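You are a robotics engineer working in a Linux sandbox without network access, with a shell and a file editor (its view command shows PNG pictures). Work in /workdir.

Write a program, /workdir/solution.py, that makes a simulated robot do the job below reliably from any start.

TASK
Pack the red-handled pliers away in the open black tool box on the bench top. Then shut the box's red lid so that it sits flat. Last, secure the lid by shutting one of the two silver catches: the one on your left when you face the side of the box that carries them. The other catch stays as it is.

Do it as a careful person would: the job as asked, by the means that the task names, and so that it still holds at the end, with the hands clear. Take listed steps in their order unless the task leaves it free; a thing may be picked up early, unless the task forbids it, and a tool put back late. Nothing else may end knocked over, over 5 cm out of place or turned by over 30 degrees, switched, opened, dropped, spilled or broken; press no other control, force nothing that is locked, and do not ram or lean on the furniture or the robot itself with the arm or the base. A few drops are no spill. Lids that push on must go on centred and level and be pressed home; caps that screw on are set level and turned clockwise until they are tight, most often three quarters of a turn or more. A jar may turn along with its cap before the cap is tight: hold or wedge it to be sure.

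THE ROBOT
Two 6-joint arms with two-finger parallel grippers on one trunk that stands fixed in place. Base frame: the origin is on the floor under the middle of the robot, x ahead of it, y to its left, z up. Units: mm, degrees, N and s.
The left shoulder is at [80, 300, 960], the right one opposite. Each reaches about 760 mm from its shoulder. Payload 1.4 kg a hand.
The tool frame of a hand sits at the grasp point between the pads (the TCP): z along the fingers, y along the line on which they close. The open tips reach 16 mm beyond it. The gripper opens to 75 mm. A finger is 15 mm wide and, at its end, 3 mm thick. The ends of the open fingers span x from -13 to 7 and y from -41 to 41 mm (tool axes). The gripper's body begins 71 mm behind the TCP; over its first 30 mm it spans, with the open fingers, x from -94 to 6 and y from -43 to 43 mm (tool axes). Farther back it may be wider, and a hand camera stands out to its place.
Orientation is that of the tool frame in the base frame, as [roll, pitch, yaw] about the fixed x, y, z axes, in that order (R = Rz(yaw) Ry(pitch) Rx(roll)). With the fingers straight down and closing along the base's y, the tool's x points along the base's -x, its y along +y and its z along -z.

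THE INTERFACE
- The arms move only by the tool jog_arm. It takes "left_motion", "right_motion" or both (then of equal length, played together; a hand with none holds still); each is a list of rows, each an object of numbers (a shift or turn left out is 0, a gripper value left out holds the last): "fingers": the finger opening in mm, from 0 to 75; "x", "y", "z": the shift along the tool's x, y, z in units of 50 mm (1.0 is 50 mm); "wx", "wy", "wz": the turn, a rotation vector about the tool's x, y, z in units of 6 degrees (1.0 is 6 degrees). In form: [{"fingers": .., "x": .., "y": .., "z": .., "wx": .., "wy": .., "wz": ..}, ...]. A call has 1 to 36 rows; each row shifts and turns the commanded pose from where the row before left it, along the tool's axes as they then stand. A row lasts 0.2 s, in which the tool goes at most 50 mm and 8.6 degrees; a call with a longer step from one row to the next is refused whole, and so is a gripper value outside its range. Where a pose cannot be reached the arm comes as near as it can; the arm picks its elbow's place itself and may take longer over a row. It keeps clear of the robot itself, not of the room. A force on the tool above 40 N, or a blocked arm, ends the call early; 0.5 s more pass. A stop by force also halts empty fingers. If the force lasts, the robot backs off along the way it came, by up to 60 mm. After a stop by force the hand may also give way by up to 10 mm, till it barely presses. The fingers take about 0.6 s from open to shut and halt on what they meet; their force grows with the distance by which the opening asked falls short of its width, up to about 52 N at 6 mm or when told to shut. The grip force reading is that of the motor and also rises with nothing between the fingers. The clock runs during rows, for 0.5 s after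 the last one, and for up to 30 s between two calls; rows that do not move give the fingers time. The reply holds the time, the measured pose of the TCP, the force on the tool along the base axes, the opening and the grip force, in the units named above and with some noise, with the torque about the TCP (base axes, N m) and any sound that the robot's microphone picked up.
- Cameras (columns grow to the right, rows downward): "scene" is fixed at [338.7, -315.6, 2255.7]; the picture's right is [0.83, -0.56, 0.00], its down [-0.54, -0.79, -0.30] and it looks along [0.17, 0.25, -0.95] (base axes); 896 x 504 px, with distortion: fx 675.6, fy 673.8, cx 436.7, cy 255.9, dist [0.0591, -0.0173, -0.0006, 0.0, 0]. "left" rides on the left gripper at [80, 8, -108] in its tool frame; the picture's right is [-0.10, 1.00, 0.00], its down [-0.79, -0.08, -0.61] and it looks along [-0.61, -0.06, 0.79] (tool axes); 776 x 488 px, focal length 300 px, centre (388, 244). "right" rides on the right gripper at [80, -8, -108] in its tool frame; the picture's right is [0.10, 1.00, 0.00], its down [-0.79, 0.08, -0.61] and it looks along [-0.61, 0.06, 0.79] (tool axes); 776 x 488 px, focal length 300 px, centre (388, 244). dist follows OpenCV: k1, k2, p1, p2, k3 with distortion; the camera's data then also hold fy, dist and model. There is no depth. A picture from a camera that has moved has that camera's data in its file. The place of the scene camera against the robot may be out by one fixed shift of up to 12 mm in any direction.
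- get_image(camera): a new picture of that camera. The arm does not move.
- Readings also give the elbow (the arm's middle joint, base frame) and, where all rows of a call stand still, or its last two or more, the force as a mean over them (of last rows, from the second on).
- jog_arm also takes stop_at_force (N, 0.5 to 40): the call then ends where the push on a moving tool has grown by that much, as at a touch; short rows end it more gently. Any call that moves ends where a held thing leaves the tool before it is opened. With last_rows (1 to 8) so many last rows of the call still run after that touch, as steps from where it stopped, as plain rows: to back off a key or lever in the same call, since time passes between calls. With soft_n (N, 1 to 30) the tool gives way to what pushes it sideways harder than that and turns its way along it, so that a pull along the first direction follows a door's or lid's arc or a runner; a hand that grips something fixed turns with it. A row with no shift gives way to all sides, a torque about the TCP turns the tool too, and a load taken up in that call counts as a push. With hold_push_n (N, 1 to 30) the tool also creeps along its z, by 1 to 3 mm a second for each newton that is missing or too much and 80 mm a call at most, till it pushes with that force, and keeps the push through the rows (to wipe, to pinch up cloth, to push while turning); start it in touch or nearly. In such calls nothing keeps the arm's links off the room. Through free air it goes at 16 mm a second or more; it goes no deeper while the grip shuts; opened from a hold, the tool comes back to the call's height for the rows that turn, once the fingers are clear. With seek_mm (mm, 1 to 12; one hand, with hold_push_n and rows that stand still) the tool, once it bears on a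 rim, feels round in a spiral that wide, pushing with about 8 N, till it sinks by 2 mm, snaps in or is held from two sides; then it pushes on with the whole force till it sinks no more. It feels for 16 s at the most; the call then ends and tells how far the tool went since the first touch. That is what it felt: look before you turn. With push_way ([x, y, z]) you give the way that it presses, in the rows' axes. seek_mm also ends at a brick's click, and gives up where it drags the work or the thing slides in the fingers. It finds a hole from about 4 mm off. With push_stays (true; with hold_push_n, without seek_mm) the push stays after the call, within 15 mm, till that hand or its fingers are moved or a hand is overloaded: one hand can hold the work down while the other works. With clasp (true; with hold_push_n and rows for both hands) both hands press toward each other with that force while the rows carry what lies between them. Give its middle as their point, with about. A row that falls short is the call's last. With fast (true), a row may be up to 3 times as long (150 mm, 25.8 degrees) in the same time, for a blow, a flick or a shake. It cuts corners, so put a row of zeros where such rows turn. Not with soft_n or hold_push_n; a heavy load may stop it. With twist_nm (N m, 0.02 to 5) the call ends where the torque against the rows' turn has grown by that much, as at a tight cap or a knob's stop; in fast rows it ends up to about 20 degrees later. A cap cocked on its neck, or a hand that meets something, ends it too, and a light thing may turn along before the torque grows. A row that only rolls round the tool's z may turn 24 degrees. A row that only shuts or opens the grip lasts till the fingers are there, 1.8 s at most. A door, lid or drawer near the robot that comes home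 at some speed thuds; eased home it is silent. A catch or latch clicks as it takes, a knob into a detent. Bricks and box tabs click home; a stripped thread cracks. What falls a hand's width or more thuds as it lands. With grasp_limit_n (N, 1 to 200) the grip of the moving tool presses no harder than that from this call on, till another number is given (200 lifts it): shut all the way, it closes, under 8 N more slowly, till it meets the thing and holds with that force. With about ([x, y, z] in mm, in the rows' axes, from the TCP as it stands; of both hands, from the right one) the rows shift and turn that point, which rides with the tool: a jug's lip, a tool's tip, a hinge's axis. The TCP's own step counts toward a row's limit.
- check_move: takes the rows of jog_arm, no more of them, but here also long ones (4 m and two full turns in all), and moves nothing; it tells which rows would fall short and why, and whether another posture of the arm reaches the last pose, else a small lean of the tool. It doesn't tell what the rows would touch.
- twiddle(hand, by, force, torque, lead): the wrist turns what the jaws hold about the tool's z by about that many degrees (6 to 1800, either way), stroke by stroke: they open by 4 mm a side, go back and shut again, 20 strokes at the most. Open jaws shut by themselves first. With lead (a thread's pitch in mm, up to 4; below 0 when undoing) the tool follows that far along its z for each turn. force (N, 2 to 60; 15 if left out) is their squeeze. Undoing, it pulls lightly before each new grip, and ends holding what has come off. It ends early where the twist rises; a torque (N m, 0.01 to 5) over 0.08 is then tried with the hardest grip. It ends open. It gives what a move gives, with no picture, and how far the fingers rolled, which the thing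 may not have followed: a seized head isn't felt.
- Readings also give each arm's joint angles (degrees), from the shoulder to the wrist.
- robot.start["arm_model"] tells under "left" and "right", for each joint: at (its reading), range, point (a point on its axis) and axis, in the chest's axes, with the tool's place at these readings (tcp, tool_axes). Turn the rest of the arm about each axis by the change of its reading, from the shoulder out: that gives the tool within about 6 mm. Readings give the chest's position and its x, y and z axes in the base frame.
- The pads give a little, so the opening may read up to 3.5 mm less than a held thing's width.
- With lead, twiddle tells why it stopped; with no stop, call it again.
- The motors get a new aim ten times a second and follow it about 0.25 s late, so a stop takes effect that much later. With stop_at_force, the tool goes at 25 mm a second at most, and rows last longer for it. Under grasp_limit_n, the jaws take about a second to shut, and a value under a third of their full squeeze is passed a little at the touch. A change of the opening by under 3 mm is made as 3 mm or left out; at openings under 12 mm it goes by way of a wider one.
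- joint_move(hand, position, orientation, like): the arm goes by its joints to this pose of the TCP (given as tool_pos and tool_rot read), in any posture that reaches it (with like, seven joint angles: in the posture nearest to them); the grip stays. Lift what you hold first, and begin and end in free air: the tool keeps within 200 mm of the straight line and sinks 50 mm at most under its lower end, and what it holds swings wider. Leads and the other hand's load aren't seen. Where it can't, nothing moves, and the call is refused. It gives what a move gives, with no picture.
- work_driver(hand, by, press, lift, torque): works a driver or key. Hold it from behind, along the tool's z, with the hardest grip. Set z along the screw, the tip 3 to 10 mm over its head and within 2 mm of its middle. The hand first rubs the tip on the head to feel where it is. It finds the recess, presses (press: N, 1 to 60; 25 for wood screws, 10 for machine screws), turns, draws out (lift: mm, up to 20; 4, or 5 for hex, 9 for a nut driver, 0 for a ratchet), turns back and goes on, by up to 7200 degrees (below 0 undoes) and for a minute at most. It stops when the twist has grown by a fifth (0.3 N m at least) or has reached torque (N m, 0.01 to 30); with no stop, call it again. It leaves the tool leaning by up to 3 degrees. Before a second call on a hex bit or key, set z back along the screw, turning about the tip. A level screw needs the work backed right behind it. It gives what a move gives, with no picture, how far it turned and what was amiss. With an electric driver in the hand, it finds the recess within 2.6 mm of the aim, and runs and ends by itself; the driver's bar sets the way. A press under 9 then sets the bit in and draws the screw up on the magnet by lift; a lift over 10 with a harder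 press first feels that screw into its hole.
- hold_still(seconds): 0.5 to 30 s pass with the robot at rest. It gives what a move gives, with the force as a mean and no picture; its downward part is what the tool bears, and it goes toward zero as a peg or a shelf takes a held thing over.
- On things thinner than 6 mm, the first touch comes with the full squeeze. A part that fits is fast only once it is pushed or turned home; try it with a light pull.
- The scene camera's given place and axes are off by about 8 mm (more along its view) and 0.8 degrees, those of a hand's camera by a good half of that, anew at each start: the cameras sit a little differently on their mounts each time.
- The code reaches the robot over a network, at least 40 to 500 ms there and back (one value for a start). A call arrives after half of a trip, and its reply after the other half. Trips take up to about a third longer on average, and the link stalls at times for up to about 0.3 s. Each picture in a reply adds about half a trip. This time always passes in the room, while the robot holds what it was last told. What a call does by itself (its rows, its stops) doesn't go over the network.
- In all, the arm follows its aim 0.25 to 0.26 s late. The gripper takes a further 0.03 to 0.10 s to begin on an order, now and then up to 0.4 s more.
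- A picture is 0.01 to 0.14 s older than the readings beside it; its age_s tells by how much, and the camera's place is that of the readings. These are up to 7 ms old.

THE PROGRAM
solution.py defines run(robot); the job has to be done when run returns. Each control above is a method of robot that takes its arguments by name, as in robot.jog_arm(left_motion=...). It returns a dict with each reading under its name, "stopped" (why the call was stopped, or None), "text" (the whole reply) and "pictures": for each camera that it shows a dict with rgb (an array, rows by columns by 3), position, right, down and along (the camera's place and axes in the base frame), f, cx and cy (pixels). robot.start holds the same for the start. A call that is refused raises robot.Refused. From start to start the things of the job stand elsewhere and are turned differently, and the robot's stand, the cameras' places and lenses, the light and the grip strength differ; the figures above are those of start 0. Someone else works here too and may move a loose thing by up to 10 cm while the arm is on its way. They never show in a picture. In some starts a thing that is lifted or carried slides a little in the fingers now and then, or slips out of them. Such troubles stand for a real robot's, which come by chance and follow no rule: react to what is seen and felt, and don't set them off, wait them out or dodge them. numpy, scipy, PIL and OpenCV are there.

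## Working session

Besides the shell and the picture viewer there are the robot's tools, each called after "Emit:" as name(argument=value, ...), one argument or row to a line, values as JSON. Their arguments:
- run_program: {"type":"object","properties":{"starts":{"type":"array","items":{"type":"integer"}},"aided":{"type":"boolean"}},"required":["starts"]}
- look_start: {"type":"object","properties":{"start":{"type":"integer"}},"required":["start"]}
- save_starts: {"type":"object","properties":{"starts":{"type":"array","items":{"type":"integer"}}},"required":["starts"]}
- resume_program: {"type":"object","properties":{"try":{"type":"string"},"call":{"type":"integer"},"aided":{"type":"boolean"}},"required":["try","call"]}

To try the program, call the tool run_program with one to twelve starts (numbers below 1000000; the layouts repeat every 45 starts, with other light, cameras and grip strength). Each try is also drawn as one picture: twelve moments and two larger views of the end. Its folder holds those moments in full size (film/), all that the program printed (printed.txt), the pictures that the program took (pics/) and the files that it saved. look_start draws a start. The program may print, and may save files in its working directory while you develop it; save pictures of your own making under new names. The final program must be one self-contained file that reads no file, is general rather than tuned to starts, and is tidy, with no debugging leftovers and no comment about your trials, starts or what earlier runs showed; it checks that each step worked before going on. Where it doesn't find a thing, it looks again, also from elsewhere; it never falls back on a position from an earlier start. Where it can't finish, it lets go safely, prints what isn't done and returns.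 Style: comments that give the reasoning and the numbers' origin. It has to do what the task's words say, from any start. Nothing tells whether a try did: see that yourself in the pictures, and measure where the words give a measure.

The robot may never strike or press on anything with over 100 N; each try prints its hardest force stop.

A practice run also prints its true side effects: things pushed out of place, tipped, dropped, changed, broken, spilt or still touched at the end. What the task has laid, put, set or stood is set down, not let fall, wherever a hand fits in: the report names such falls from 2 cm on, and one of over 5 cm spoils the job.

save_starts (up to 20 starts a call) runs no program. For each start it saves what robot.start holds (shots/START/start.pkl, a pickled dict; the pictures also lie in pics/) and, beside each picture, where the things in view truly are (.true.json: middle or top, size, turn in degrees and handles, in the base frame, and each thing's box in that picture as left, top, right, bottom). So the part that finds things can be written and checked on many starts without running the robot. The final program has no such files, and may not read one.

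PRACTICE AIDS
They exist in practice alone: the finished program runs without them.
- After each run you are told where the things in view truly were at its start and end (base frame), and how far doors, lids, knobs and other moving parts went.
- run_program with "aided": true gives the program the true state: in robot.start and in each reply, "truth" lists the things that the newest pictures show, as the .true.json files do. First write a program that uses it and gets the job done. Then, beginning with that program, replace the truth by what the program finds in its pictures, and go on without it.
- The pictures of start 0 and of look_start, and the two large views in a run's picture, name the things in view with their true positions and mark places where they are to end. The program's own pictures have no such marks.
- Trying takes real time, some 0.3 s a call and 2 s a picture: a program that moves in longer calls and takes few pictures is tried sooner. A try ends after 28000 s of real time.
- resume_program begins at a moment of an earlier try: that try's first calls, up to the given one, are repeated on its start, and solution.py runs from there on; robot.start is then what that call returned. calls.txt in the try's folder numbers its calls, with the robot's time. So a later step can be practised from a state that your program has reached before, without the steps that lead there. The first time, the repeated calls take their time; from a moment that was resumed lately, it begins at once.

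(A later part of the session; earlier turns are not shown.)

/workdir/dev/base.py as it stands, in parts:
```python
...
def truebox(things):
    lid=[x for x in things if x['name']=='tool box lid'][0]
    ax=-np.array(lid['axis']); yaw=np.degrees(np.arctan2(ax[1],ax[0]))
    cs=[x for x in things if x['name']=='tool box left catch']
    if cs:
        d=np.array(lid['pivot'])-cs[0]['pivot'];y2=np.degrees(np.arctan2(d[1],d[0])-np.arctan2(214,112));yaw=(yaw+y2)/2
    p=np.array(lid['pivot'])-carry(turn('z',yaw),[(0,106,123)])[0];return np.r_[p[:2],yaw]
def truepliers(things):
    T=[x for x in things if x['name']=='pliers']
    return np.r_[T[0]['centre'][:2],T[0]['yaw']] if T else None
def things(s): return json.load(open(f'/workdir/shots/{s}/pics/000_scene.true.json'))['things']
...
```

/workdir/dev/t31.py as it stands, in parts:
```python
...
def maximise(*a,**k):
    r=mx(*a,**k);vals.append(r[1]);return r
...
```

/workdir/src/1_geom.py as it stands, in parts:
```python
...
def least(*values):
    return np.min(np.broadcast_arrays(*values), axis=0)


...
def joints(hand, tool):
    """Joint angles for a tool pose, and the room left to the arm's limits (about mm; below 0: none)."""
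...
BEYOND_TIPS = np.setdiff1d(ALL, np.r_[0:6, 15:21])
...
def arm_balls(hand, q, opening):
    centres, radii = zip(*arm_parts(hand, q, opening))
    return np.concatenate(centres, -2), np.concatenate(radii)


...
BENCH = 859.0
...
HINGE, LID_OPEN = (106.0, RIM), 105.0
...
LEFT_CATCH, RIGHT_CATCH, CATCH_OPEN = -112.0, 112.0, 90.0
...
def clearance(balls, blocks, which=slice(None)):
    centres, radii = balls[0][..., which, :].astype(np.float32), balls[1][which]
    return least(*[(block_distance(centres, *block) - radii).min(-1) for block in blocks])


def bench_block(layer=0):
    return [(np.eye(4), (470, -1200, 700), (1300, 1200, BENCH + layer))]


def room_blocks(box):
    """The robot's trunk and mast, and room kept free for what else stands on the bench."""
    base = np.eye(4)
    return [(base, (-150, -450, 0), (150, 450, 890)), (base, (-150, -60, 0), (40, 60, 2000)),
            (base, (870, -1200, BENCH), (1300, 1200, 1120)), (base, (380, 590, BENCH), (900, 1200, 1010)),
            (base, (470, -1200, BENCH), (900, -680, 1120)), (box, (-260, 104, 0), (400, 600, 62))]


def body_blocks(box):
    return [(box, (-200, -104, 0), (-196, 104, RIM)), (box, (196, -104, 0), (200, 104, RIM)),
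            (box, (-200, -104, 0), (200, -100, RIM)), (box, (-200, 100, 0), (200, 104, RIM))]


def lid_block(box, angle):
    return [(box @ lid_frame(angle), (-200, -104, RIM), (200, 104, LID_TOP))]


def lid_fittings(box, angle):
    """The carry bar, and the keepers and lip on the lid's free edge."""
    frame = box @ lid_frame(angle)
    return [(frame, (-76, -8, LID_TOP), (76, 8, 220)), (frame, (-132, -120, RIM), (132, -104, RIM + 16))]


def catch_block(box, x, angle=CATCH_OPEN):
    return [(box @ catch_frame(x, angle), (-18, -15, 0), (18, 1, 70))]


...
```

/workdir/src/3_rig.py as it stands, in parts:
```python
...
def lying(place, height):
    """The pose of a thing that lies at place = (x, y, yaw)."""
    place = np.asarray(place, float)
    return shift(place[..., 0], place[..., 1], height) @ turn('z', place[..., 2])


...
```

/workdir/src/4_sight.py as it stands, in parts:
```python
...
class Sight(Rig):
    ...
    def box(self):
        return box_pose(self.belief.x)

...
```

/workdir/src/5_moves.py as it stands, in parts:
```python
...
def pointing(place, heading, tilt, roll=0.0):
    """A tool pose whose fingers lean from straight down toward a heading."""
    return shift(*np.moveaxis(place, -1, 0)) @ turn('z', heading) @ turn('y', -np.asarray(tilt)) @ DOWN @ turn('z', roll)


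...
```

```bash
cd /workdir; cat src/4_sight.py src/5_moves.py
```

```text
# ---------------------------------------------------------------- finding the things

class Sight(Rig):
    """Keeps track of the box and the pliers."""

    def __init__(self, robot):
        super().__init__(robot)
        self.lid, self.box_known = LID_OPEN, False

    @property
    def box(self):
        return box_pose(self.belief.x)

    @property
    def pliers(self):
        return lying(self.belief.x[PLIERS], BENCH + PLIERS_HEIGHT)

    def look(self, camera):
        """Take a picture, and bring the belief up to date by the box's outline in it."""
        view = self.picture(camera)
        tries = [self.match_box(view, self.belief)] if self.box_known else []
        if not tries or (tries[0][0].seen > 60 and tries[0][0].share < 0.55):
            # Not where it was, or not seen yet. A place elsewhere has to fit clearly better.
            tries += [self.match_box(view, self.belief.reset(BOX, place, (25, 25, 7))) for place in self.box_guesses(view)]
        scores = [match.found * (1.3 if self.box_known and i == 0 else 1) for i, (match, _) in enumerate(tries)]
        view.has_box = False
        if tries:
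            match, belief = tries[int(np.argmax(scores))]
            if match.found >= 25 and match.share >= 0.5:
                self.belief, self.box_known, view.has_box = belief, True, True
                view.pose = view.pose_for(belief.x)
        return view

    def match_box(self, view, belief, lid=None):
        return belief.observe(view, lambda eye: box_outline(eye, self.lid if lid is None else lid),
                              lambda x: inverse(view.pose_for(x)) @ box_pose(x), (1.0, 0.2), 5)

    def fit_lid(self, camera):
        """Take a picture, and settle which of these angles the lid stands at: shut, ajar or open."""
        view = self.picture(camera)
        tries = [self.match_box(view, self.belief, lid) + (lid,) for lid in (0, 6, 12, LID_OPEN)]
        match, belief, lid = max(tries, key=lambda t: t[0].found * t[0].share)
        if match.found < 40 or match.share < 0.55:
            return False
        self.belief, self.lid = belief, lid
        return True

    def box_guesses(self, view):
        """Places to try, from the large red patches: one of them is the lid."""
        lid_middle = carry(lid_frame(self.lid), [(0, 0, RIM + 35)])[0]
        for patch in red_patches(view)[:2]:
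            x, y, _ = np.median(view.on_level(patch, BENCH + lid_middle[2]), 0)
            if len(patch) > 1500 and 400 < x < 1000 and abs(y) < 560:
                for yaw in range(-54, 55, 18):
                    yield (*((x, y) - carry(turn('z', yaw), [lid_middle])[0, :2]), yaw)

    def find_pliers(self, view, inside=False):
        """Search a view for the pliers, lying on the bench or else inside the box."""
        height = BENCH + PLIERS_HEIGHT + inside * BOX_FLOOR
        screens = body_blocks(self.box) + catch_block(self.box, LEFT_CATCH) + catch_block(self.box, RIGHT_CATCH)
        lid = (self.box @ lid_frame(self.lid), (-212, -125, RIM - 12), (212, 116, LID_TOP + 12))
        for patch in red_patches(view):
            spots = view.on_level(patch, height)
            spots = spots[~behind(view.pose[:3, 3], spots, *lid)]
            if len(spots) < 0.7 * len(patch):
                continue
            x, y, _ = middle = spots.mean(0)
            in_box = block_distance(middle[None], self.box, (-200, -104, 0), (200, 104, RIM))[0] < 0
            if in_box != inside or not (440 < x < 950 and -750 < y < 450):
                continue
            # The patch is one handle or both; its long axis gives the pliers' direction but for its sign.
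            axis = np.linalg.eigh(np.cov(spots[:, :2].T))[1][:, 1]
            tries = []
            for yaw in np.degrees(np.arctan2(axis[1], axis[0])) + np.array([0, 180]):
                for aside in (-18, 18):
                    place = lying((x, y, yaw), 0) @ (35, aside, 0, 1)
                    tries.append(self.belief.reset(PLIERS, (*place[:2], yaw), (15, 15, 8)).observe(
                        view, pliers_outline, lambda s: inverse(view.pose_for(s)) @ lying(s[PLIERS], height),
                        (1.0, 0.5), 3, screens))
            match, belief = max(tries, key=lambda pair: pair[0].found)
            if match.found >= 35 and match.share > 0.6:
                self.belief = belief
                return True
        return False


# ---------------------------------------------------------------- moving about

def pointing(place, heading, tilt, roll=0.0):
    """A tool pose whose fingers lean from straight down toward a heading."""
    return shift(*np.moveaxis(place, -1, 0)) @ turn('z', heading) @ turn('y', -np.asarray(tilt)) @ DOWN @ turn('z', roll)


def resting(hand):
    """Drawn back from the bench, out of the other arm's way and the scene camera's."""
    return pointing(np.array([270, 340.0 * SIDE[hand], 1010]), 10 * SIDE[hand], 10)


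class Mover(Sight):
    """Plans and drives collision-free moves."""

    def __init__(self, robot):
        super().__init__(robot)
        self.load = {hand: None for hand in SIDE}   # the pliers' pose in the tool's frame, while it holds them
        self.catch = CATCH_OPEN

    def box_blocks(self):
        return (body_blocks(self.box) + lid_block(self.box, self.lid) + lid_fittings(self.box, self.lid)
                + catch_block(self.box, LEFT_CATCH, self.catch) + catch_block(self.box, RIGHT_CATCH))

    def obstacles(self, hand):
        """All that a hand passes at a distance: flat things on the bench count as a 20 mm layer."""
        return (bench_block(20) + room_blocks(self.box) + self.box_blocks()
                + arm_blocks(OTHER[hand], self.angles(OTHER[hand])))

    def balls(self, hand, q):
        centres, radii = arm_balls(hand, q, self.opening(hand))
        if self.load[hand] is None:
            return centres, radii
        held = carry(tool_pose(hand, q) @ self.load[hand], PLIERS_BALLS[:, :3])
        return np.concatenate([centres, held], -2), np.r_[radii, PLIERS_BALLS[:, 3]]

    def route(self, hand, goal, blocks):
        """A path of joint angles: straight, or bent as little as keeps 35 mm clear (less near its ends)."""
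        start, t = self.angles(hand), np.linspace(0, 1, 21)[:, None]

        def path(bends):
            return start + t * (goal - start) + 3 * t * (1 - t) * ((1 - t) * bends[..., None, :6] + t * bends[..., None, 6:])

        def room(bends):
            q = path(bends)
            return least(clearance(self.balls(hand, q), blocks), 35 + joint_room(q))

        bends = np.zeros(12)
        straight = room(bends)
        wanted = least(35, straight[0] - 2 + 120 * t[:, 0], straight[-1] - 2 + 120 * t[::-1, 0])
        if (straight < wanted).any():
            reach = np.tile([50, 70, 70, 70, 50, 50], 2)
            bends, _ = maximise(lambda b: np.minimum((room(b) - wanted).min(-1), 0) - 0.06 * length(b), -reach, reach, 120, 12)
            if (room(bends) < np.minimum(wanted - 2, 15)).any():
                raise Trouble('the %s arm has no clear way' % hand)
        return path(bends)

    def travel(self, hand, tool, pace=35, blocks=None):
        """Through free air to a pose."""
        path = self.route(hand, joints(hand, tool)[0], blocks or self.obstacles(hand))
        # In free air the tool rests within a centimetre of its aim. If not, the aim was changed by a stop.
        if length((self.read_pose(hand) - tool_pose(hand, self.command[hand]))[:3, 3]) > 20:
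            self.lose_aim(hand)
        self.bias[hand] = np.zeros(6)
        return self.follow(hand, path[1:], pace)

    def park(self, hand):
        if length(self.tool(hand)[:3, 3] - resting(hand)[:3, 3]) > 40:
            self.travel(hand, resting(hand))

    def view_from(self, hand, target, eye, roll=0.0):
        """Look at a point from as near to eye as is safe, so that it shows above the fingers in the picture."""
        blocks = self.obstacles(hand)

        def score(q):
            camera = tool_pose(hand, q) @ self.mount[hand]
            sight = unit(carry(inverse(camera), [target])[..., 0, :])
            room = clearance(self.balls(hand, q), blocks)
            return (4 * np.minimum(room - 50, 0) - length(camera[..., :3, 3] - eye)
                    - 400 * length(sight - unit(np.array([0, -0.36, 1]))) - 0.5 * np.abs(q[..., 5] - roll))

        q, _ = maximise(score, (-60, -30, 35, -70, 25, -100), (75, 90, 150, 75, 155, 100), 150)
        self.travel(hand, tool_pose(hand, q))
        return self.look(hand)

    def find_box(self):
        self.look('scene')
        for hand in SIDE:       # straight up and back is free, wherever the box is
            self.line(hand, shift(x=-20, z=110) @ self.tool(hand), 25)
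        for _ in range(3):
            if self.look('scene').has_box:
                return
            for hand in SIDE:
                self.line(hand, resting(hand), 25)
                if self.look(hand).has_box:
                    return
        raise Trouble('the tool box was not found')

    def survey(self):
        """Look the scene over afresh, with both arms out of the picture."""
        for hand in SIDE:
            self.park(hand)
        self.belief = self.belief.loosen(BOX, (8, 8, 2))
        return self.look('scene')

    def calibrate(self, hand):
        """Views of the box from several sides, with the wrist turned differently, give the joints' offsets."""
        self.grip(hand, OPEN)
        middle, side = carry(self.box, [(-40, 40, 110)])[0], SIDE[hand]
        eyes = [(340, 260 * side, 1200), (400, middle[1] + 80 * side, 1260), (480, middle[1] + 400 * side, 1180)]
        before, views = self.belief, []
        for round_ in range(3):
            views += [self.view_from(hand, middle, np.add(eye, (-40 * round_, 0, 40 * round_)), roll * (-1) ** round_)
                      for eye, roll in zip(eyes, (0, 40, -40))]
            # Go through them again, the clearest first, so that no doubtful one misleads the rest.
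            self.belief = before
            mounted, left = self.learn_mount(hand, views), list(views)
            while left:
                tries = [self.match_box(view, self.belief) + (view,) for view in left]
                match, belief, view = max(tries, key=lambda t: t[0].found * t[0].share ** 3)
                if match.found < 40 or match.share < 0.6:
                    break
                self.belief = belief
                left.remove(view)
            if len(views) - len(left) >= 3 and (mounted or round_ == 2):
                return
        raise Trouble("the %s hand's camera does not find the tool box" % hand)
```

```bash
cd /workdir; cat src/7_lid.py; cat dev/hooks.py dev/x10.py build.sh
```

```text
# ---------------------------------------------------------------- the lid

LID_DEPTH, RAMP = LID_TOP - RIM, 23.0       # on a steeper ramp the lid slides off by itself


def lid_grip(box, plan, angle, back=0.0, ramp=0.0, opening=LID_DEPTH):
    """The tool astride the lid's near end: one pad on its top, one under its rim, the tips 19 mm in.

    The carry bar would be out of reach when the box is turned to the right."""
    y, first, last = np.moveaxis(plan, -1, 0)
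    swing = last + (first - last) * angle / LID_OPEN
    return (box @ lid_frame(angle) @ shift(-199, y, RIM) @ turn('y', ramp) @ shift(3 - back, 0, opening / 2)
            @ turn('z', swing) @ turn('y', 90) @ turn('z', 90))


def plan_lid(box):
    others = bench_block(20) + room_blocks(box) + catch_block(box, LEFT_CATCH)

    def score(plan):
        rooms = []
        for angle, *rest in [(LID_OPEN, 55), (LID_OPEN,), (80,), (55,), (25,), (5, 0, RAMP, OPEN), (5, 45, RAMP, OPEN)]:
            q, room = joints('left', lid_grip(box, plan, angle, *rest))
            balls = arm_balls('left', q, OPEN)
            rooms += [room, clearance(balls, others), clearance(balls, lid_block(box, angle) + body_blocks(box), BEYOND_FINGERS)]
        return np.minimum(least(*rooms), 35) - 0.1 * np.abs(plan[:, 1:]).sum(1) - 0.05 * np.abs(plan[:, 0] + 50)

    return maximise(score, (-65, -40, -40), (-10, 40, 40), 150)[0]


def take_lid(arms):
    for _ in range(3):
        plan = plan_lid(arms.box)
        arms.grip('left', OPEN)
        arms.travel('left', lid_grip(arms.box, plan, LID_OPEN, 55))
        arms.look('left')
        arms.place('left', lid_grip(arms.box, plan, LID_OPEN, 35))
        arms.line('left', lid_grip(arms.box, plan, LID_OPEN))
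        if abs(arms.grip('left', 0, 10) - LID_DEPTH) < 9:
            return plan
        arms.grip('left', OPEN)
        arms.line('left', arms.tool('left') @ shift(z=-70))
        arms.survey()
    raise Trouble('the hand got no hold on the lid')


def lid_load(box, angle):
    """The force that bears the lid at that grip, going by the arm's sag under it. It is in balance at 70 degrees."""
    return 3.2 * np.cos(np.radians(np.asarray(angle)[..., None] + 20)) * (box @ lid_frame(angle))[..., :3, 2]


def lower_lid(arms, plan):
    """Lead the lid down until the lower finger is just above the rim, and draw that finger out.

    A level pad grips so well that it would drag the box along. Pitched down, it is a ramp."""
    angles = np.linspace(LID_OPEN, 22, 17)
    arms.follow('left', joints('left', lid_grip(arms.box, plan, angles))[0], 12, lid_load(arms.box, angles))
    arms.grip('left', OPEN)
    for angle in (10, 13, 16):      # the lid's weight bends the fingers down by 2 or 3 degrees of these
        arms.line('left', lid_grip(arms.box, plan, angle, 0, RAMP, OPEN), 8, lid_load(arms.box, angle))
        arms.settle('left', lid_grip(arms.box, plan, angle, 0, RAMP, OPEN), 4)
        arms.line('left', lid_grip(arms.box, plan, angle, 45, RAMP, OPEN), 8, lid_load(arms.box, angle))
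        if arms.grip('left', 0, 10) < 10:       # the fingers meet: they are out
            arms.lid = 0
            return
        arms.grip('left', OPEN)
    raise Trouble('a finger does not come out from under the lid')


def see_lid(arms):
    """Find out whether the lid is shut, ajar or open, by which outline fits a close view of the box's near end."""
    arms.belief = arms.belief.loosen(BOX, (8, 8, 2))
    for eye in ((-420, 120, 330), (-380, 260, 300), (-400, 0, 400)):
        arms.view_from('left', *carry(arms.box, [(-130, 0, 120), eye]))
        if arms.fit_lid('left'):
            return arms.lid
    raise Trouble('the lid cannot be made out')


def shut_lid(arms):
    for _ in range(2):
        lower_lid(arms, take_lid(arms))
        if see_lid(arms) != LID_OPEN:
            break
    if arms.lid != 0:
        raise Trouble('the lid does not lie flat')


# ---------------------------------------------------------------- the catch
# The catch takes up to 40 N to click home, but the box slides under a few. So the left hand
# pushes back just as hard from behind, and a little downward, which adds to the bench's friction.

HOLD_WAY, SEAT_PUSH, SEAT_OPENING = np.array([0, -0.87, -0.5]), np.array([0, -2.0, -4.0]), 50.0
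CATCH_TAB = 63.0        # from the pivot; the catch ends at 70
MOST_PUSH = 34.0        # the robot stops at a reading of 40 N, and the joints' friction adds to that


def shut_box_blocks(box):
    return bench_block(20) + room_blocks(box) + body_blocks(box) + lid_block(box, 0)


def seat(box, plan):
    """The tool astride the lid's back edge, one fingertip on its top and one on its back, where neither can slip."""
    x, slant, lean = np.moveaxis(plan, -1, 0)
    between_tips = shift(x, HINGE[0] - SEAT_OPENING / 2 * np.cos(np.radians(slant)), LID_TOP - SEAT_OPENING / 2 * np.sin(np.radians(slant)))
    return box @ between_tips @ turn('x', -slant) @ turn('y', -lean) @ DOWN @ shift(z=-16)


def plan_hold(box):
    """A stiff posture for the left hand, about opposite the catch."""
    others, force = shut_box_blocks(box) + lid_fittings(box, 0), MOST_PUSH * box[:3, :3] @ HOLD_WAY

    def score(plan):
        rooms = []
        for back in (45, 0):
            q, room = joints('left', seat(box, plan) @ shift(z=-back))
            balls = arm_balls('left', q, SEAT_OPENING)
            rooms += [room - 5, clearance(balls, others, BEYOND_FINGERS), 20 + 2 * clearance(balls, others, BEYOND_TIPS)]
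        bend = give('left', q, force)
        return np.minimum(least(*rooms, 15 + joint_room(q + bend)), 20) - 0.5 * length(bend) - 0.1 * np.abs(plan[:, 0] - LEFT_CATCH)

    return maximise(score, (-170, 25, -20), (-100, 50, 65), 200)[0]


def hold_box(arms):
    plan = plan_hold(arms.box)
    arms.grip('left', SEAT_OPENING)
    arms.travel('left', seat(arms.box, plan) @ shift(z=-45))
    arms.look('left')
    arms.place('left', seat(arms.box, plan) @ shift(z=-10), 3)
    arms.line('left', seat(arms.box, plan), 8, arms.box[:3, :3] @ SEAT_PUSH)
    if length(difference(seat(arms.box, plan), arms.tool('left'))[1:3]) > 15:
        lift_off(arms, 'left')
        raise Trouble('the lid is not felt where it would lie if it were flat')


def lift_off(arms, hand):
    """Ease a push, then draw the fingers back along themselves."""
    clear = arms.tool(hand) @ shift(z=-50)
    for _ in range(3):      # the robot stops once if it takes the lid for a held thing that slips
        if arms.follow(hand, [arms.angles(hand)], 12) and arms.line(hand, clear):
            break


def catch_touch(box, plan, angle, depth=0.0, radius=46.0):
    """The tool with its shut fingertips on the catch's outer face, while that stands at this angle."""
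    heading, tilt, roll, last_heading, last_tilt = np.moveaxis(plan, -1, 0)
    share = np.clip(angle / CATCH_OPEN, 0, 1)
    place = carry(catch_frame(LEFT_CATCH, angle), [(0, depth - 15 - TIP_RADIUS, radius)])[0]
    tip = pointing(place, last_heading + share * (heading - last_heading), last_tilt + share * (tilt - last_tilt), roll)
    return box @ tip @ inverse(TIP)


def plan_catch(box, others):
    def score(plan):
        rooms = []
        for angle, depth, back in [(90, -20, 60), (90, -20, 0), (60, 0, 0), (30, 0, 0), (0, 0, 50), (0, 0, 0)]:
            q, room = joints('right', catch_touch(box, plan, angle, depth) @ shift(z=-back))
            balls = arm_balls('right', q, 0)
            rooms += [room, 10 + clearance(balls, others), 10 + 2 * clearance(balls, catch_block(box, LEFT_CATCH, angle), BEYOND_TIPS)]
        bend = give('right', q, MOST_PUSH * box[:3, 1])
        square_on = catch_touch(box, plan, 0)[:, :3, 2] @ box[:3, 1]
        return np.minimum(least(*rooms, 15 + joint_room(q + bend)), 25) + 40 * square_on - length(bend)

    # The camera can stand out to either side of the hand, and the two cases lie far apart.
    tries = [maximise(score, (50, 50, roll - 90, 30, 50), (100, 95, roll + 90, 100, 95), 120) for roll in (-90, 90)]
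    return max(tries, key=lambda found: found[1])[0]


def raise_catch(arms, plan):
    """From below, the right fingertips swing the catch up against its keeper. Its pivot's friction keeps it there."""
    arms.grip('right', 0)
    arms.travel('right', catch_touch(arms.box, plan, CATCH_OPEN, -20) @ shift(z=-60))
    arms.look('right')
    arms.line('right', catch_touch(arms.box, plan, CATCH_OPEN, -20))
    arms.follow('right', [joints('right', catch_touch(arms.box, plan, angle))[0] for angle in np.linspace(CATCH_OPEN, 4, 13)], 8)
    arms.catch = 0
    arms.line('right', catch_touch(arms.box, plan, 4, -14))


def press_catch(arms, plan):
    """Push on the catch's free end, harder each time, until it clicks."""
    way, touch, aim = arms.box[:3, 1], catch_touch(arms.box, plan, 4, -3, CATCH_TAB), CATCH_TAB
    for _ in range(4):      # leverage counts, so a touch that comes out low or high is made again
        arms.line('right', catch_touch(arms.box, plan, 4, -16, aim))
        arms.line('right', catch_touch(arms.box, plan, 4, -3, aim), 5, 1.5 * way)
        miss = (touch - arms.tool('right'))[2, 3]
        if abs(miss) < 2.5:
            break
        aim += 0.8 * miss
    arms.follow('right', [arms.angles('right')], 8, 5 * way)
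    for push in (15, 21, MOST_PUSH):
        if arms.clicked or length((arms.tool('right') - touch)[:3, 3]) > 25:
            break
        if not arms.squeeze({'left': arms.box[:3, :3] @ (push * HOLD_WAY - SEAT_PUSH), 'right': (push - 5) * way}):
            break
    lift_off(arms, 'right')


def shut_catch(arms):
    for _ in range(2):
        hold_box(arms)
        others = shut_box_blocks(arms.box) + catch_block(arms.box, RIGHT_CATCH) + arm_blocks('left', arms.angles('left'))
        plan = plan_catch(arms.box, others)
        raise_catch(arms, plan)
        press_catch(arms, plan)
        lift_off(arms, 'left')
        arms.park('right')
        if arms.clicked:
            return
        see_lid(arms)
    raise Trouble('the catch did not click home')


# ======== DEV ONLY
import threading as _th,os as _os,pickle as _pk,time as _time
_t=_th.Timer(1500,lambda:(print('WATCHDOG',flush=True),_os._exit(3)));_t.daemon=True;_t.start()
np.set_printoptions(precision=1,suppress=True,linewidth=220)
def dbg(*a):
    with open('dbg.txt','a') as f: print(*a,file=f)
def _extra(l): return [x for x in l['text'].split('\n') if x and not x.startswith(('stops so far','clock','left_','right_','chest','left joints','right joints','stopped'))]
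class _Count:
    def __init__(s,r): s._r=r;s.start=r.start;s.n=0;s.truth=r.start.get('truth');s.np=0
    def __getattr__(s,k):
        f=getattr(s._r,k)
        def g(**kw):
            s.n+=1;r=f(**kw)
            if 'truth' in r and r['truth']: s.truth=r['truth']
            return r
        return g
_ri=Rig.__init__
def _init(s,robot): _ri(s,_Count(robot))
Rig.__init__=_init
_jog=Rig.jog
def jog(s,mo,**o):
    ok=_jog(s,mo,**o);l=s.reading
    if not ok or _extra(l): dbg(f"   #{s.robot.n} {list(mo)} STOP/TEXT",l['stopped'],_extra(l))
    return ok
Rig.jog=jog
_fol=Rig.follow
def follow(s,hand,path,pace=30,push=None,**o):
    ok=_fol(s,hand,path,pace,push,**o);l=s.reading;T=tool_pose(hand,path[-1])
    dbg(f"   #{s.robot.n} t={l['clock']:.0f} {hand[0]} to",T[:3,3],'err',s.tool(hand)[:3,3]-T[:3,3],'dq',s.angles(hand)-path[-1],'F',l[hand+'_wrist_force'],'w',l[hand+'_width'],'' if push is None else ('push',np.round(np.reshape(push,(-1,3))[-1]).tolist()))
    return ok
Rig.follow=follow
_gr=Rig.grip
def grip(s,hand,*a,**o):
    w=_gr(s,hand,*a,**o);dbg(f"   #{s.robot.n} grip {hand}",a,o,'->',w,s.reading[hand+'_grip_force']);return w
Rig.grip=grip
def _overlay(view,match):
    im=(255*(np.clip(view.rgb[...,::-1],0,255)/255.)**.75).astype(np.uint8);hid=view.hidden>0;im[hid]=im[hid]*.8+(40,0,0)
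    if match is not None:
        P,o,k=match.visible()
        if len(P):
            u=view.pixels(carry(match.place(match.d),P));n=unit(view.pixels(carry(match.place(match.d),P+o))-u);off,st=match.edges(u,n,k,2)
            for a,b,c in zip(u,off,st): cv2.circle(im,tuple((a*16).astype(int).tolist()),20,(0,255,0) if abs(b)<1.6 and c>.15 else (255,0,255) if c>.15 else (0,255,255),-1,cv2.LINE_AA,4)
    return im
_ms=[]
_ob=Belief.observe
def observe(s,*a,**k):
    m,b=_ob(s,*a,**k);_ms.append((m,b));return m,b
Belief.observe=observe
def _taken(s):
    t=[m for m,b in _ms if b is s.belief];return t[0] if t else (max([m for m,b in _ms],key=lambda m:m.found) if _ms else None)
_lk=Sight.look
def look(s,camera,*a,**k):
    _ms.clear();T0=s.tool(camera) if camera in SIDE else np.eye(4);B0=s.box
    v=_lk(s,camera,*a,**k);m=_taken(s);T1=s.tool(camera) if camera in SIDE else np.eye(4)
    dbg(f" #{s.robot.n} look {camera}",v.has_box,m and (int(m.found),m.seen,m.d),'tries',len(_ms),'box',s.belief.x[BOX],'tcp-in-box moved',(inverse(s.box)@T1)[:3,3]-(inverse(B0)@T0)[:3,3],s.belief.x[OFFSETS[camera]] if camera in SIDE else '')
    cv2.imwrite(f'v{s.robot.n:03d}_{camera}.jpg',_overlay(v,m));return v
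Sight.look=look
_fp=Sight.find_pliers
def find_pliers(s,view,*a,**k):
    _ms.clear();ok=_fp(s,view,*a,**k);m=_taken(s)
    dbg(f" #{s.robot.n} pliers",ok,m and (int(m.found),m.seen),s.belief.x[PLIERS],[(t['centre'],t['yaw']) for t in (s.robot.truth or []) if t['name']=='pliers'])
    cv2.imwrite(f'v{s.robot.n:03d}_pliers.jpg',_overlay(view,m));return ok
Sight.find_pliers=find_pliers
_lm=Rig.learn_mount
def learn_mount(s,hand,views):
    _ms.clear();ok=_lm(s,hand,views);m=_taken(s);dbg(' mount',hand,ok,int(m.found),m.seen,s.belief.x[MOUNT[hand]]);return ok
Rig.learn_mount=learn_mount
def snap(s,*cams):
    for c in cams:
        r=s.robot.get_image(camera=c);cv2.imwrite(f'v{s.robot.n:03d}_snap_{c}.jpg',r['pictures'][c]['rgb'][...,::-1])
    dbg(f' #{s.robot.n} truth',*[f"{t['name'][-5:]}={t['now']}" if 'now' in t else f"{t['name'][-6:]}@{[round(v) for v in t['centre']]}/{t.get('yaw')}/{t.get('tilt')}" for t in (s.robot.truth or []) if 'centre' in t and 'right' not in t['name'] and ('box' in t['name'] or 'pliers' in t['name'])])
_st=Rig.settle
def settle(s,hand,tool,*a):
    n=s.robot.n;_st(s,hand,tool,*a);dbg(f'   #{s.robot.n} settle {s.robot.n-n}x err',s.tool(hand)[:3,3]-tool[:3,3])
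Rig.settle=settle
def keep(s,**extra):
    d={k:v for k,v in s.__dict__.items() if k not in('robot','belief')};d['reading']={k:v for k,v in s.reading.items() if k!='pictures'}
    _pk.dump((d,s.belief.x,s.belief.covariance,extra),open(f'state_{s.robot.n}.pkl','wb'));dbg('  KEPT',s.robot.n)
def resume(cls,robot):
    import base64
    d,x,c,extra=_pk.loads(base64.b64decode(_STATE));s=cls.__new__(cls);s.__dict__.update(d);s.belief=Belief(x,c);s.robot=_Count(robot);return s,extra

_fl=Sight.fit_lid
def fit_lid(s,camera):
    _ms.clear();ok=_fl(s,camera);dbg(f' #{s.robot.n} fit_lid',ok,s.lid,[(int(m.found),m.seen) for m,b in _ms],s.belief.x[BOX]);m=_taken(s);cv2.imwrite(f'v{s.robot.n:03d}_lid.jpg',_overlay(m.view,m));return ok
Sight.fit_lid=fit_lid
def _wrap(name):
    f=globals()[name]
    def g(arms,*a,**k):
        dbg('==',name,f'#{arms.robot.n}');r=f(arms,*a,**k)
        if arms.robot.truth: snap(arms,'scene')
        return r
    globals()[name]=g
for _n in ('take_lid','lower_lid','raise_catch','press_catch','shut_catch','hold_box','nudge','pick_up','hand_over','lay_in_box'):
    if _n in globals(): _wrap(_n)

_sq=Rig.squeeze
def squeeze(s,forces):
    ok=_sq(s,forces);dbg(f'   #{s.robot.n} squeeze',*[(h,round(float(length(f))),carry(inverse(s.box)@s.tool(h),[(0,0,16)])[0]) for h,f in forces.items()]);return ok
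Rig.squeeze=squeeze
def run(robot):
    m=Mover(robot);m.find_box()
    for h in ('right','left'):
        m.calibrate(h)
        if h=='right': m.park(h)
    try:
        shut_lid(m);keep(m);shut_catch(m)
        for h in SIDE: m.park(h)
    except Trouble as e: dbg('TROUBLE',e);print(e)
#!/bin/bash
# ./build.sh -> final solution.py ; ./build.sh dev [script] [state.pkl] -> with dev hooks
cd /workdir
cat src/*.py > solution.py
if [ "$1" = dev ]; then cat dev/hooks.py $2 >> solution.py; fi
if [ -n "$3" ]; then echo "_STATE='$(base64 -w0 $3)'" >> solution.py; fi
python3 -m py_compile solution.py && rm -rf __pycache__ && wc -l solution.py
```

```bash
cd /workdir; cat dev/sim.py dev/base.py show.sh; ls dev runs | head -120; cat shots/19/pics/*scene*.true.json | head -c 3000
```

```text
# kinematic dry run of solution.py: rows move an ideal arm; pictures are the start's
import sys,os,pickle,json,time,numpy as np
os.makedirs('/tmp/dry',exist_ok=True);os.chdir('/tmp/dry');open('dbg.txt','w')
exec(open('/workdir/solution.py').read())
class Dry:
    Refused=RuntimeError
    def __init__(s,n):
        s.start=pickle.load(open(f'/workdir/shots/{n}/start.pkl','rb'));s.start['truth']=json.load(open(f'/workdir/shots/{n}/pics/000_scene.true.json'))['things'];s.r=dict(s.start,stopped=None,text='');s.n=0
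    def T(s,h):
        T=shift(*s.r[h+'_tool_pos']);T[:3,:3]=Rotation.from_euler('xyz',s.r[h+'_tool_rot'],degrees=True).as_matrix();return T
    def jog_arm(s,**k):
        s.n+=1;assert s.n<3000
        for h in SIDE:
            T=s.T(h);rows=k.get(h+'_motion',[]);assert len(rows)<=36
            for r in rows:
                d=np.array([r.get(a,0) for a in('x','y','z','wx','wy','wz')])*(50,50,50,6,6,6);assert length(d[:3])<=50 and length(d[3:])<=8.6,d
                T=T@displacement(d);s.r[h+'_width']=r.get('fingers',s.r[h+'_width'])
            s.r[h+'_tool_pos']=T[:3,3].tolist();s.r[h+'_tool_rot']=Rotation.from_matrix(T[:3,:3]).as_euler('xyz',degrees=True).tolist();s.r['clock']+=.2*len(rows)
        return dict(s.r)
    def hold_still(s,**k): return dict(s.r)
    def check_move(s,**k): return dict(s.r)
    def get_image(s,camera):
        s.n+=1;assert s.n<3000;p=dict(s.start['pictures'][camera])
        if camera in SIDE:
            T0=shift(*s.start[camera+'_tool_pos']);T0[:3,:3]=Rotation.from_euler('xyz',s.start[camera+'_tool_rot'],degrees=True).as_matrix()
            C=s.T(camera)@inverse(T0)@given_pose(p);p.update(position=C[:3,3],right=C[:3,0],down=C[:3,1],along=C[:3,2],rgb=0*p['rgb']+100)
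        return dict(pictures={camera:p},stopped=None,text='')
Mover.calibrate=lambda s,h:None
def _g(s,h,o,f=200):
    s.jog({h:[{"fingers":float(o)}]})
    import inspect
    names=[fr.function for fr in inspect.stack()[:5]]
    if o==0 and 'take_lid' in names: return 55
    return o
Mover.grip=_g
_f0=Rig.follow
Rig.follow=lambda s,h,p,pace=30,push=None,**k:_f0(s,h,p,pace,None,**k)
Rig.settle=lambda s,*a,**k:None
Mover.fit_lid=lambda s,c:True
for n in sys.argv[1:]:
    t=time.time();run(Dry(int(n)));print(n,'dry ok',round(time.time()-t,1))
import glob,os,pickle,json,time,sys
for _f in sorted(glob.glob('/workdir/src/*.py')): exec(compile(open(_f).read(),_f,'exec'))
np.set_printoptions(precision=1,suppress=True,linewidth=200)
def truebox(things):
    lid=[x for x in things if x['name']=='tool box lid'][0]
    ax=-np.array(lid['axis']); yaw=np.degrees(np.arctan2(ax[1],ax[0]))
    cs=[x for x in things if x['name']=='tool box left catch']
    if cs:
        d=np.array(lid['pivot'])-cs[0]['pivot'];y2=np.degrees(np.arctan2(d[1],d[0])-np.arctan2(214,112));yaw=(yaw+y2)/2
    p=np.array(lid['pivot'])-carry(turn('z',yaw),[(0,106,123)])[0];return np.r_[p[:2],yaw]
def truepliers(things):
    T=[x for x in things if x['name']=='pliers']
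    return np.r_[T[0]['centre'][:2],T[0]['yaw']] if T else None
def things(s): return json.load(open(f'/workdir/shots/{s}/pics/000_scene.true.json'))['things']
def wrap(d): d=np.array(d,float);d[2]=(d[2]+180)%360-180;return d
class Fake:
    def __init__(s,n):
        s.start=pickle.load(open(f'/workdir/shots/{n}/start.pkl','rb'));s.start['truth']=things(n);s.start.setdefault('stopped',None);s.start.setdefault('text','');s.n=0
    def __getattr__(s,k):
        def f(**kw):
            s.n+=1;return s.start
        return f
def overlay(view,match,sc=1):
    im=cv2.resize((255*(view.rgb[...,::-1]/255.)**.75).astype(np.uint8),None,fx=sc,fy=sc,interpolation=cv2.INTER_CUBIC)
    hid=cv2.resize(view.hidden,None,fx=sc,fy=sc,interpolation=cv2.INTER_NEAREST)>0;im[hid]=im[hid]*.7+(60,0,0)
    P,o,k=match.visible()
    if len(P):
        u=view.pixels(carry(match.place(match.d),P));n=unit(view.pixels(carry(match.place(match.d),P+o))-u);off,st=match.edges(u,n,k,2)
        for a,b,c in zip(u,off,st): cv2.circle(im,tuple((((a+.5)*sc-.5)*16).astype(int).tolist()),20,(0,255,0) if abs(b)<1.6 and c>.15 else (255,0,255) if c>.15 else (0,255,255),-1,cv2.LINE_AA,4)
    return im
#!/bin/bash
# show.sh run from-pattern [width]
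f=/workdir/runs/$1/dbg.txt; n=$(grep -n -m1 "$2" $f | cut -d: -f1)
tail -n +${n:-1} $f | sed -e 's/, None, None//g' -e "s/('ight catch[^)]*),*//" -e 's/dq \[[^]]*\]//' -e 's/array//g' -e 's/  */ /g' -e 's/\.0\([],)]\)/\1/g' -e 's/tcp-in-box //' | cut -c1-${3:-150}
dev:
C.pkl
V.pkl
base.py
coll.py
dog.py
e1.py
e2.py
e3.py
explib.py
fake.py
fit.pkl
hooks.py
k0.py
kin.py
mont.py
sim.py
t1.py
t10.py
t11.py
t12.py
t13.py
t14.py
t15.py
t16.py
t17.py
t18.py
t19.py
t2.py
t20.py
t21.py
t22.py
t23.py
t24.py
t25.py
t26.py
t27.py
t28.py
t29.py
t3.py
t30.py
t31.py
t32.py
t4.py
t5.py
t6.py
t7.py
t8.py
t9.py
vis.py
viz.py
x1.py
x10.py
x11.py
x12.py
x13.py
x2.py
x3.py
x4.py
x5.py
x6.py
x7.py
x8.py
x9.py

runs:
003_start0
004_start0
005_start11
005_start4
005_start5
006_start11
006_start4
006_start5
007_start15
007_start3
007_start4
008_start12
008_start9
009_start12
009_start9
010_start9
011_start9
012_start9
013_start12
014_start12
014_start18
014_start20
015_start12
015_start18
016_start18
017_start12
017_start18
018_start18
019_start12
020_start16
020_start18
020_start2
020_start20
020_start22
020_start28
021_start12
022_start2
022_start20
022_start22
022_start28
023_start2
023_start20
023_start22
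023_start28
024_start2
024_start20
024_start22
024_start28
025_start2
026_start2
027_start2
027_start20
027_start22
027_start29
{"time_s": 0.0, "things": [{"name": "pliers", "centre": [759.0, -187.0, 868.0], "size": [173.0, 40.0, 16.0], "yaw": 122.0, "tilt": 1, "foot_top_z": [858.0, 877.0], "handles": [[774.0, -226.0, 867.0]], "box": [459, 376, 502, 469]}, {"name": "tool box", "top": [682.0, 131.0, 863.0], "size": [380.0, 188.0], "yaw": 22.0}, {"name": "tool box lid", "centre": [617.0, 294.0, 1078.0], "handles": [[601.0, 335.0, 1062.0], [619.0, 290.0, 1193.0]], "moves": "turns", "axis": [-0.93, -0.37, 0.0], "pivot": [643.0, 229.0, 983.0], "now": 105.0, "shut_open": [0.0, 105.0], "box": [358, 60, 630, 185]}, {"name": "tool box left catch", "centre": [630.0, -43.0, 939.0], "handles": [[640.0, -67.0, 936.0]], "moves": "turns", "axis": [0.93, 0.37, 0.0], "pivot": [618.0, -11.0, 951.0], "now": 90.0, "shut_open": [0.0, 90.0], "box": [424, 305, 446, 345]}, {"name": "oily hose clamp", "centre": [630.0, -376.0, 866.0], "size": [85.0, 88.0, 12.0], "yaw": 0.0, "tilt": 0, "foot_top_z": [860.0, 872.0], "box": [360, 478, 404, 514]}, {"name": "oily hose clamp", "centre": [630.0, -506.0, 866.0], "size": [85.0, 88.0, 12.0], "yaw": 0.0, "tilt": 0, "foot_top_z": [860.0, 872.0]}, {"name": "rubber mallet", "centre": [600.0, 550.0, 889.0], "size": [319.0, 101.0, 58.0], "yaw": -80.0, "tilt": 0, "foot_top_z": [860.0, 918.0], "handles": [[582.0, 649.0, 875.0]], "box": [498, -2, 519, 70]}, {"name": "tool box", "centre": [682.0, 131.0, 921.0], "size": [400.0, 208.0, 123.0], "yaw": 22.0, "tilt": 0, "foot_top_z": [860.0, 983.0], "box": [375, 170, 614, 309]}]}
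```

View /workdir/start0/pics/000_scene.png

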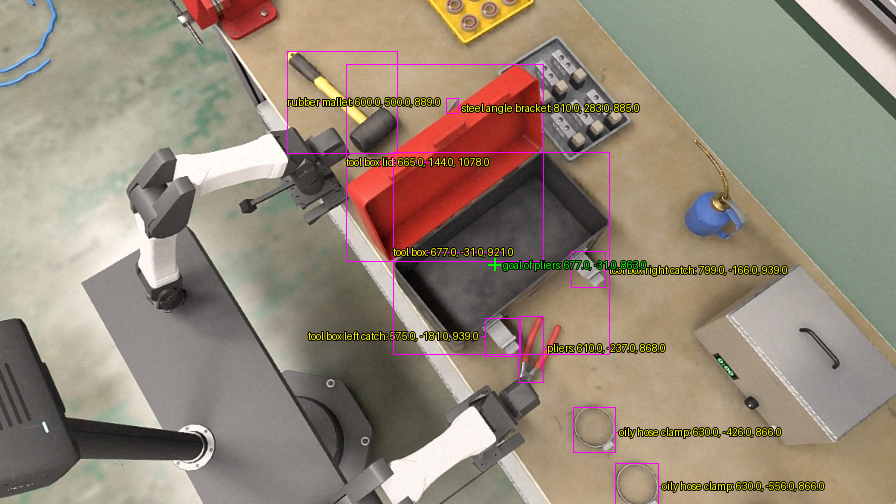

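```bash
cd /workdir; cat > dev/t33.py <<'E'
exec(open('/workdir/dev/base.py').read())
from multiprocessing import Pool
def one(s):
    th=things(s);b=truebox(th);box=lying(b,BENCH);p=truepliers(th)
    blocks=bench_block(3)+room_blocks(box)+body_blocks(box)+lid_block(box,LID_OPEN)+lid_fittings(box,LID_OPEN)+catch_block(box,LEFT_CATCH)+catch_block(box,RIGHT_CATCH)
    out=[]
    for hand in ('right','left'):
        def score(x):
            T=box@pointing(np.c_[x[:,0],x[:,1],0*x[:,0]+25],x[:,2],x[:,3],x[:,4])
            q,room=joints(hand,T);B=arm_balls(hand,q,45)
            return np.minimum(least(room,clearance(B,blocks,BEYOND_TIPS)),40)
        x,v=max([maximise(score,(-180,-85,-90,0,r-60),(100,85,90,75,r+60),150,12) for r in (-90,0,90)],key=lambda t:t[1])
        out.append(f'{hand[0]} {v:5.0f} {x.round()}')
    r=np.hypot(p[0]-60,p[1]+300);beta=(p[2]-np.degrees(np.arctan2(p[1]+300,p[0]-60))+180)%360-180
    return f'{s:2d} box {b.round()} pl {p} r {r:.0f} b {beta:.0f} | '+' | '.join(out)
with Pool(8) as P:
    for l in P.map(one,range(30)): print(l)
E
nproc; OMP_NUM_THREADS=1 timeout 550 python3 dev/t33.py | sed -e 's/\. / /g; s/\.\]/]/g; s/  */ /g'
```

```text
2
 0 box [677 -31 4] pl [ 610 -237 -150] r 554 b -157 | r 26 [-28 18 23 45 -8] | l 18 [-51 -31 -50 37 99]
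 1 box [708 163 2] pl [684 -76 1] r 663 b -19 | r -1 [-180 -15 46 39 -37] | l 28 [-12 -14 4 45 -24]
 2 box [692 -43 10] pl [ 691 -287 -6] r 631 b -7 | r 24 [-16 -9 -0 49 -29] | l 4 [-141 5 -17 34 -21]
 3 box [669 122 -12] pl [ 578 -325 29] r 519 b 32 | r 8 [-180 -85 47 75 -0] | l 35 [-2 -2 -4 41 -6]
 4 box [660 -19 0] pl [ 736 -249 96] r 678 b 92 | r 26 [-15 8 -3 46 28] | l 22 [-20 -11 1 49 -35]
 5 box [676 58 -18] pl [ 605 -219 60] r 551 b 52 | r 11 [-39 33 22 53 82] | l 29 [-16 -3 -14 44 5]
 6 box [720 82 -6] pl [ 634 -146 -62] r 594 b -77 | r 2 [-123 36 51 51 58] | l 21 [-19 -24 -4 50 -37]
 7 box [717 65 -9] pl [ 759 -294 150] r 699 b 150 | r 1 [-108 -28 43 43 -34] | l 21 [-18 -25 -4 50 -36]
 8 box [697 152 1] pl [ 748 -181 -82] r 698 b -92 | r 5 [-180 -85 42 71 -2] | l 30 [ -7 -9 -2 44 -20]
 9 box [668 71 7] pl [ 591 -258 -106] r 533 b -111 | r 15 [-106 52 55 33 131] | l 29 [-15 1 -6 45 19]
10 box [710 127 0] pl [ 708 -305 -65] r 648 b -65 | r 7 [-180 -85 38 75 -2] | l 28 [-19 -3 -10 46 17]
11 box [685 46 0] pl [ 594 -200 -58] r 543 b -69 | r 14 [-22 20 8 55 48] | l 24 [-15 -10 0 47 -30]
12 box [684 144 1] pl [ 640 -130 -17] r 604 b -33 | r 5 [-180 -83 34 74 -1] | l 35 [-6 10 -7 42 7]
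13 box [652 187 -2] pl [ 660 -186 -150] r 611 b -161 | r 1 [-180 -3 17 75 -131] | l 40 [ -5 -2 -13 33 0]
14 box [723 64 2] pl [ 585 -245 -61] r 528 b -67 | r 2 [-129 19 53 47 51] | l 19 [-23 -11 -0 52 -39]
15 box [710 -2 0] pl [ 670 -211 -120] r 616 b -128 | r 15 [-110 50 55 32 135] | l 14 [-111 -53 -51 31 -132]
16 box [675 -14 -26] pl [ 578 -380 -1] r 524 b 8 | r 23 [-59 14 69 32 -98] | l 23 [-17 -15 -1 49 -33]
17 box [694 160 -17] pl [ 745 -241 46] r 688 b 41 | r 8 [-180 -85 46 75 -1] | l 33 [-13 4 18 42 -12]
18 box [681 66 -31] pl [ 685 -256 -80] r 627 b -84 | r 8 [-180 -85 47 75 -0] | l 30 [-16 -1 -9 45 16]
19 box [682 131 22] pl [ 759 -187 122] r 708 b 113 | r 4 [-135 -24 6 36 11] | l 20 [-53 -8 -34 24 109]
20 box [691 -36 18] pl [ 660 -310 19] r 600 b 20 | r 25 [-17 8 -5 47 29] | l 0 [-180 55 -8 74 143]
21 box [680 99 21] pl [ 693 -345 -146] r 635 b -142 | r 13 [-43 12 14 55 -30] | l 20 [-49 -3 -20 28 125]
22 box [707 194 18] pl [ 670 -185 -127] r 621 b -138 | r -1 [-180 -8 48 41 -34] | l 29 [-17 -2 -9 45 17]
23 box [679 -35 -4] pl [ 746 -262 169] r 687 b 166 | r 25 [-21 -1 27 45 13] | l 18 [-20 -16 -6 52 -41]
24 box [684 -38 5] pl [ 737 -442 87] r 692 b 99 | r 25 [-15 10 -1 47 30] | l 14 [-46 -41 -51 42 100]
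25 box [701 96 20] pl [ 584 -216 120] r 531 b 111 | r 3 [-144 29 37 39 41] | l 19 [-49 -14 -33 31 112]
26 box [682 5 -17] pl [ 640 -294 38] r 580 b 37 | r 20 [-57 40 68 40 -88] | l 23 [-17 -14 1 48 -33]
27 box [685 169 -8] pl [ 684 -181 -75] r 635 b -86 | r 1 [-180 -51 17 75 -130] | l 35 [-12 -18 -22 41 -5]
28 box [714 10 14] pl [ 624 -259 47] r 565 b 43 | r 17 [-26 11 -0 54 42] | l 11 [-79 -43 -41 52 13]
29 box [706 47 -31] pl [ 671 -328 69] r 612 b 72 | r 8 [-180 -85 44 75 -1] | l 23 [-17 15 4 50 30]
```

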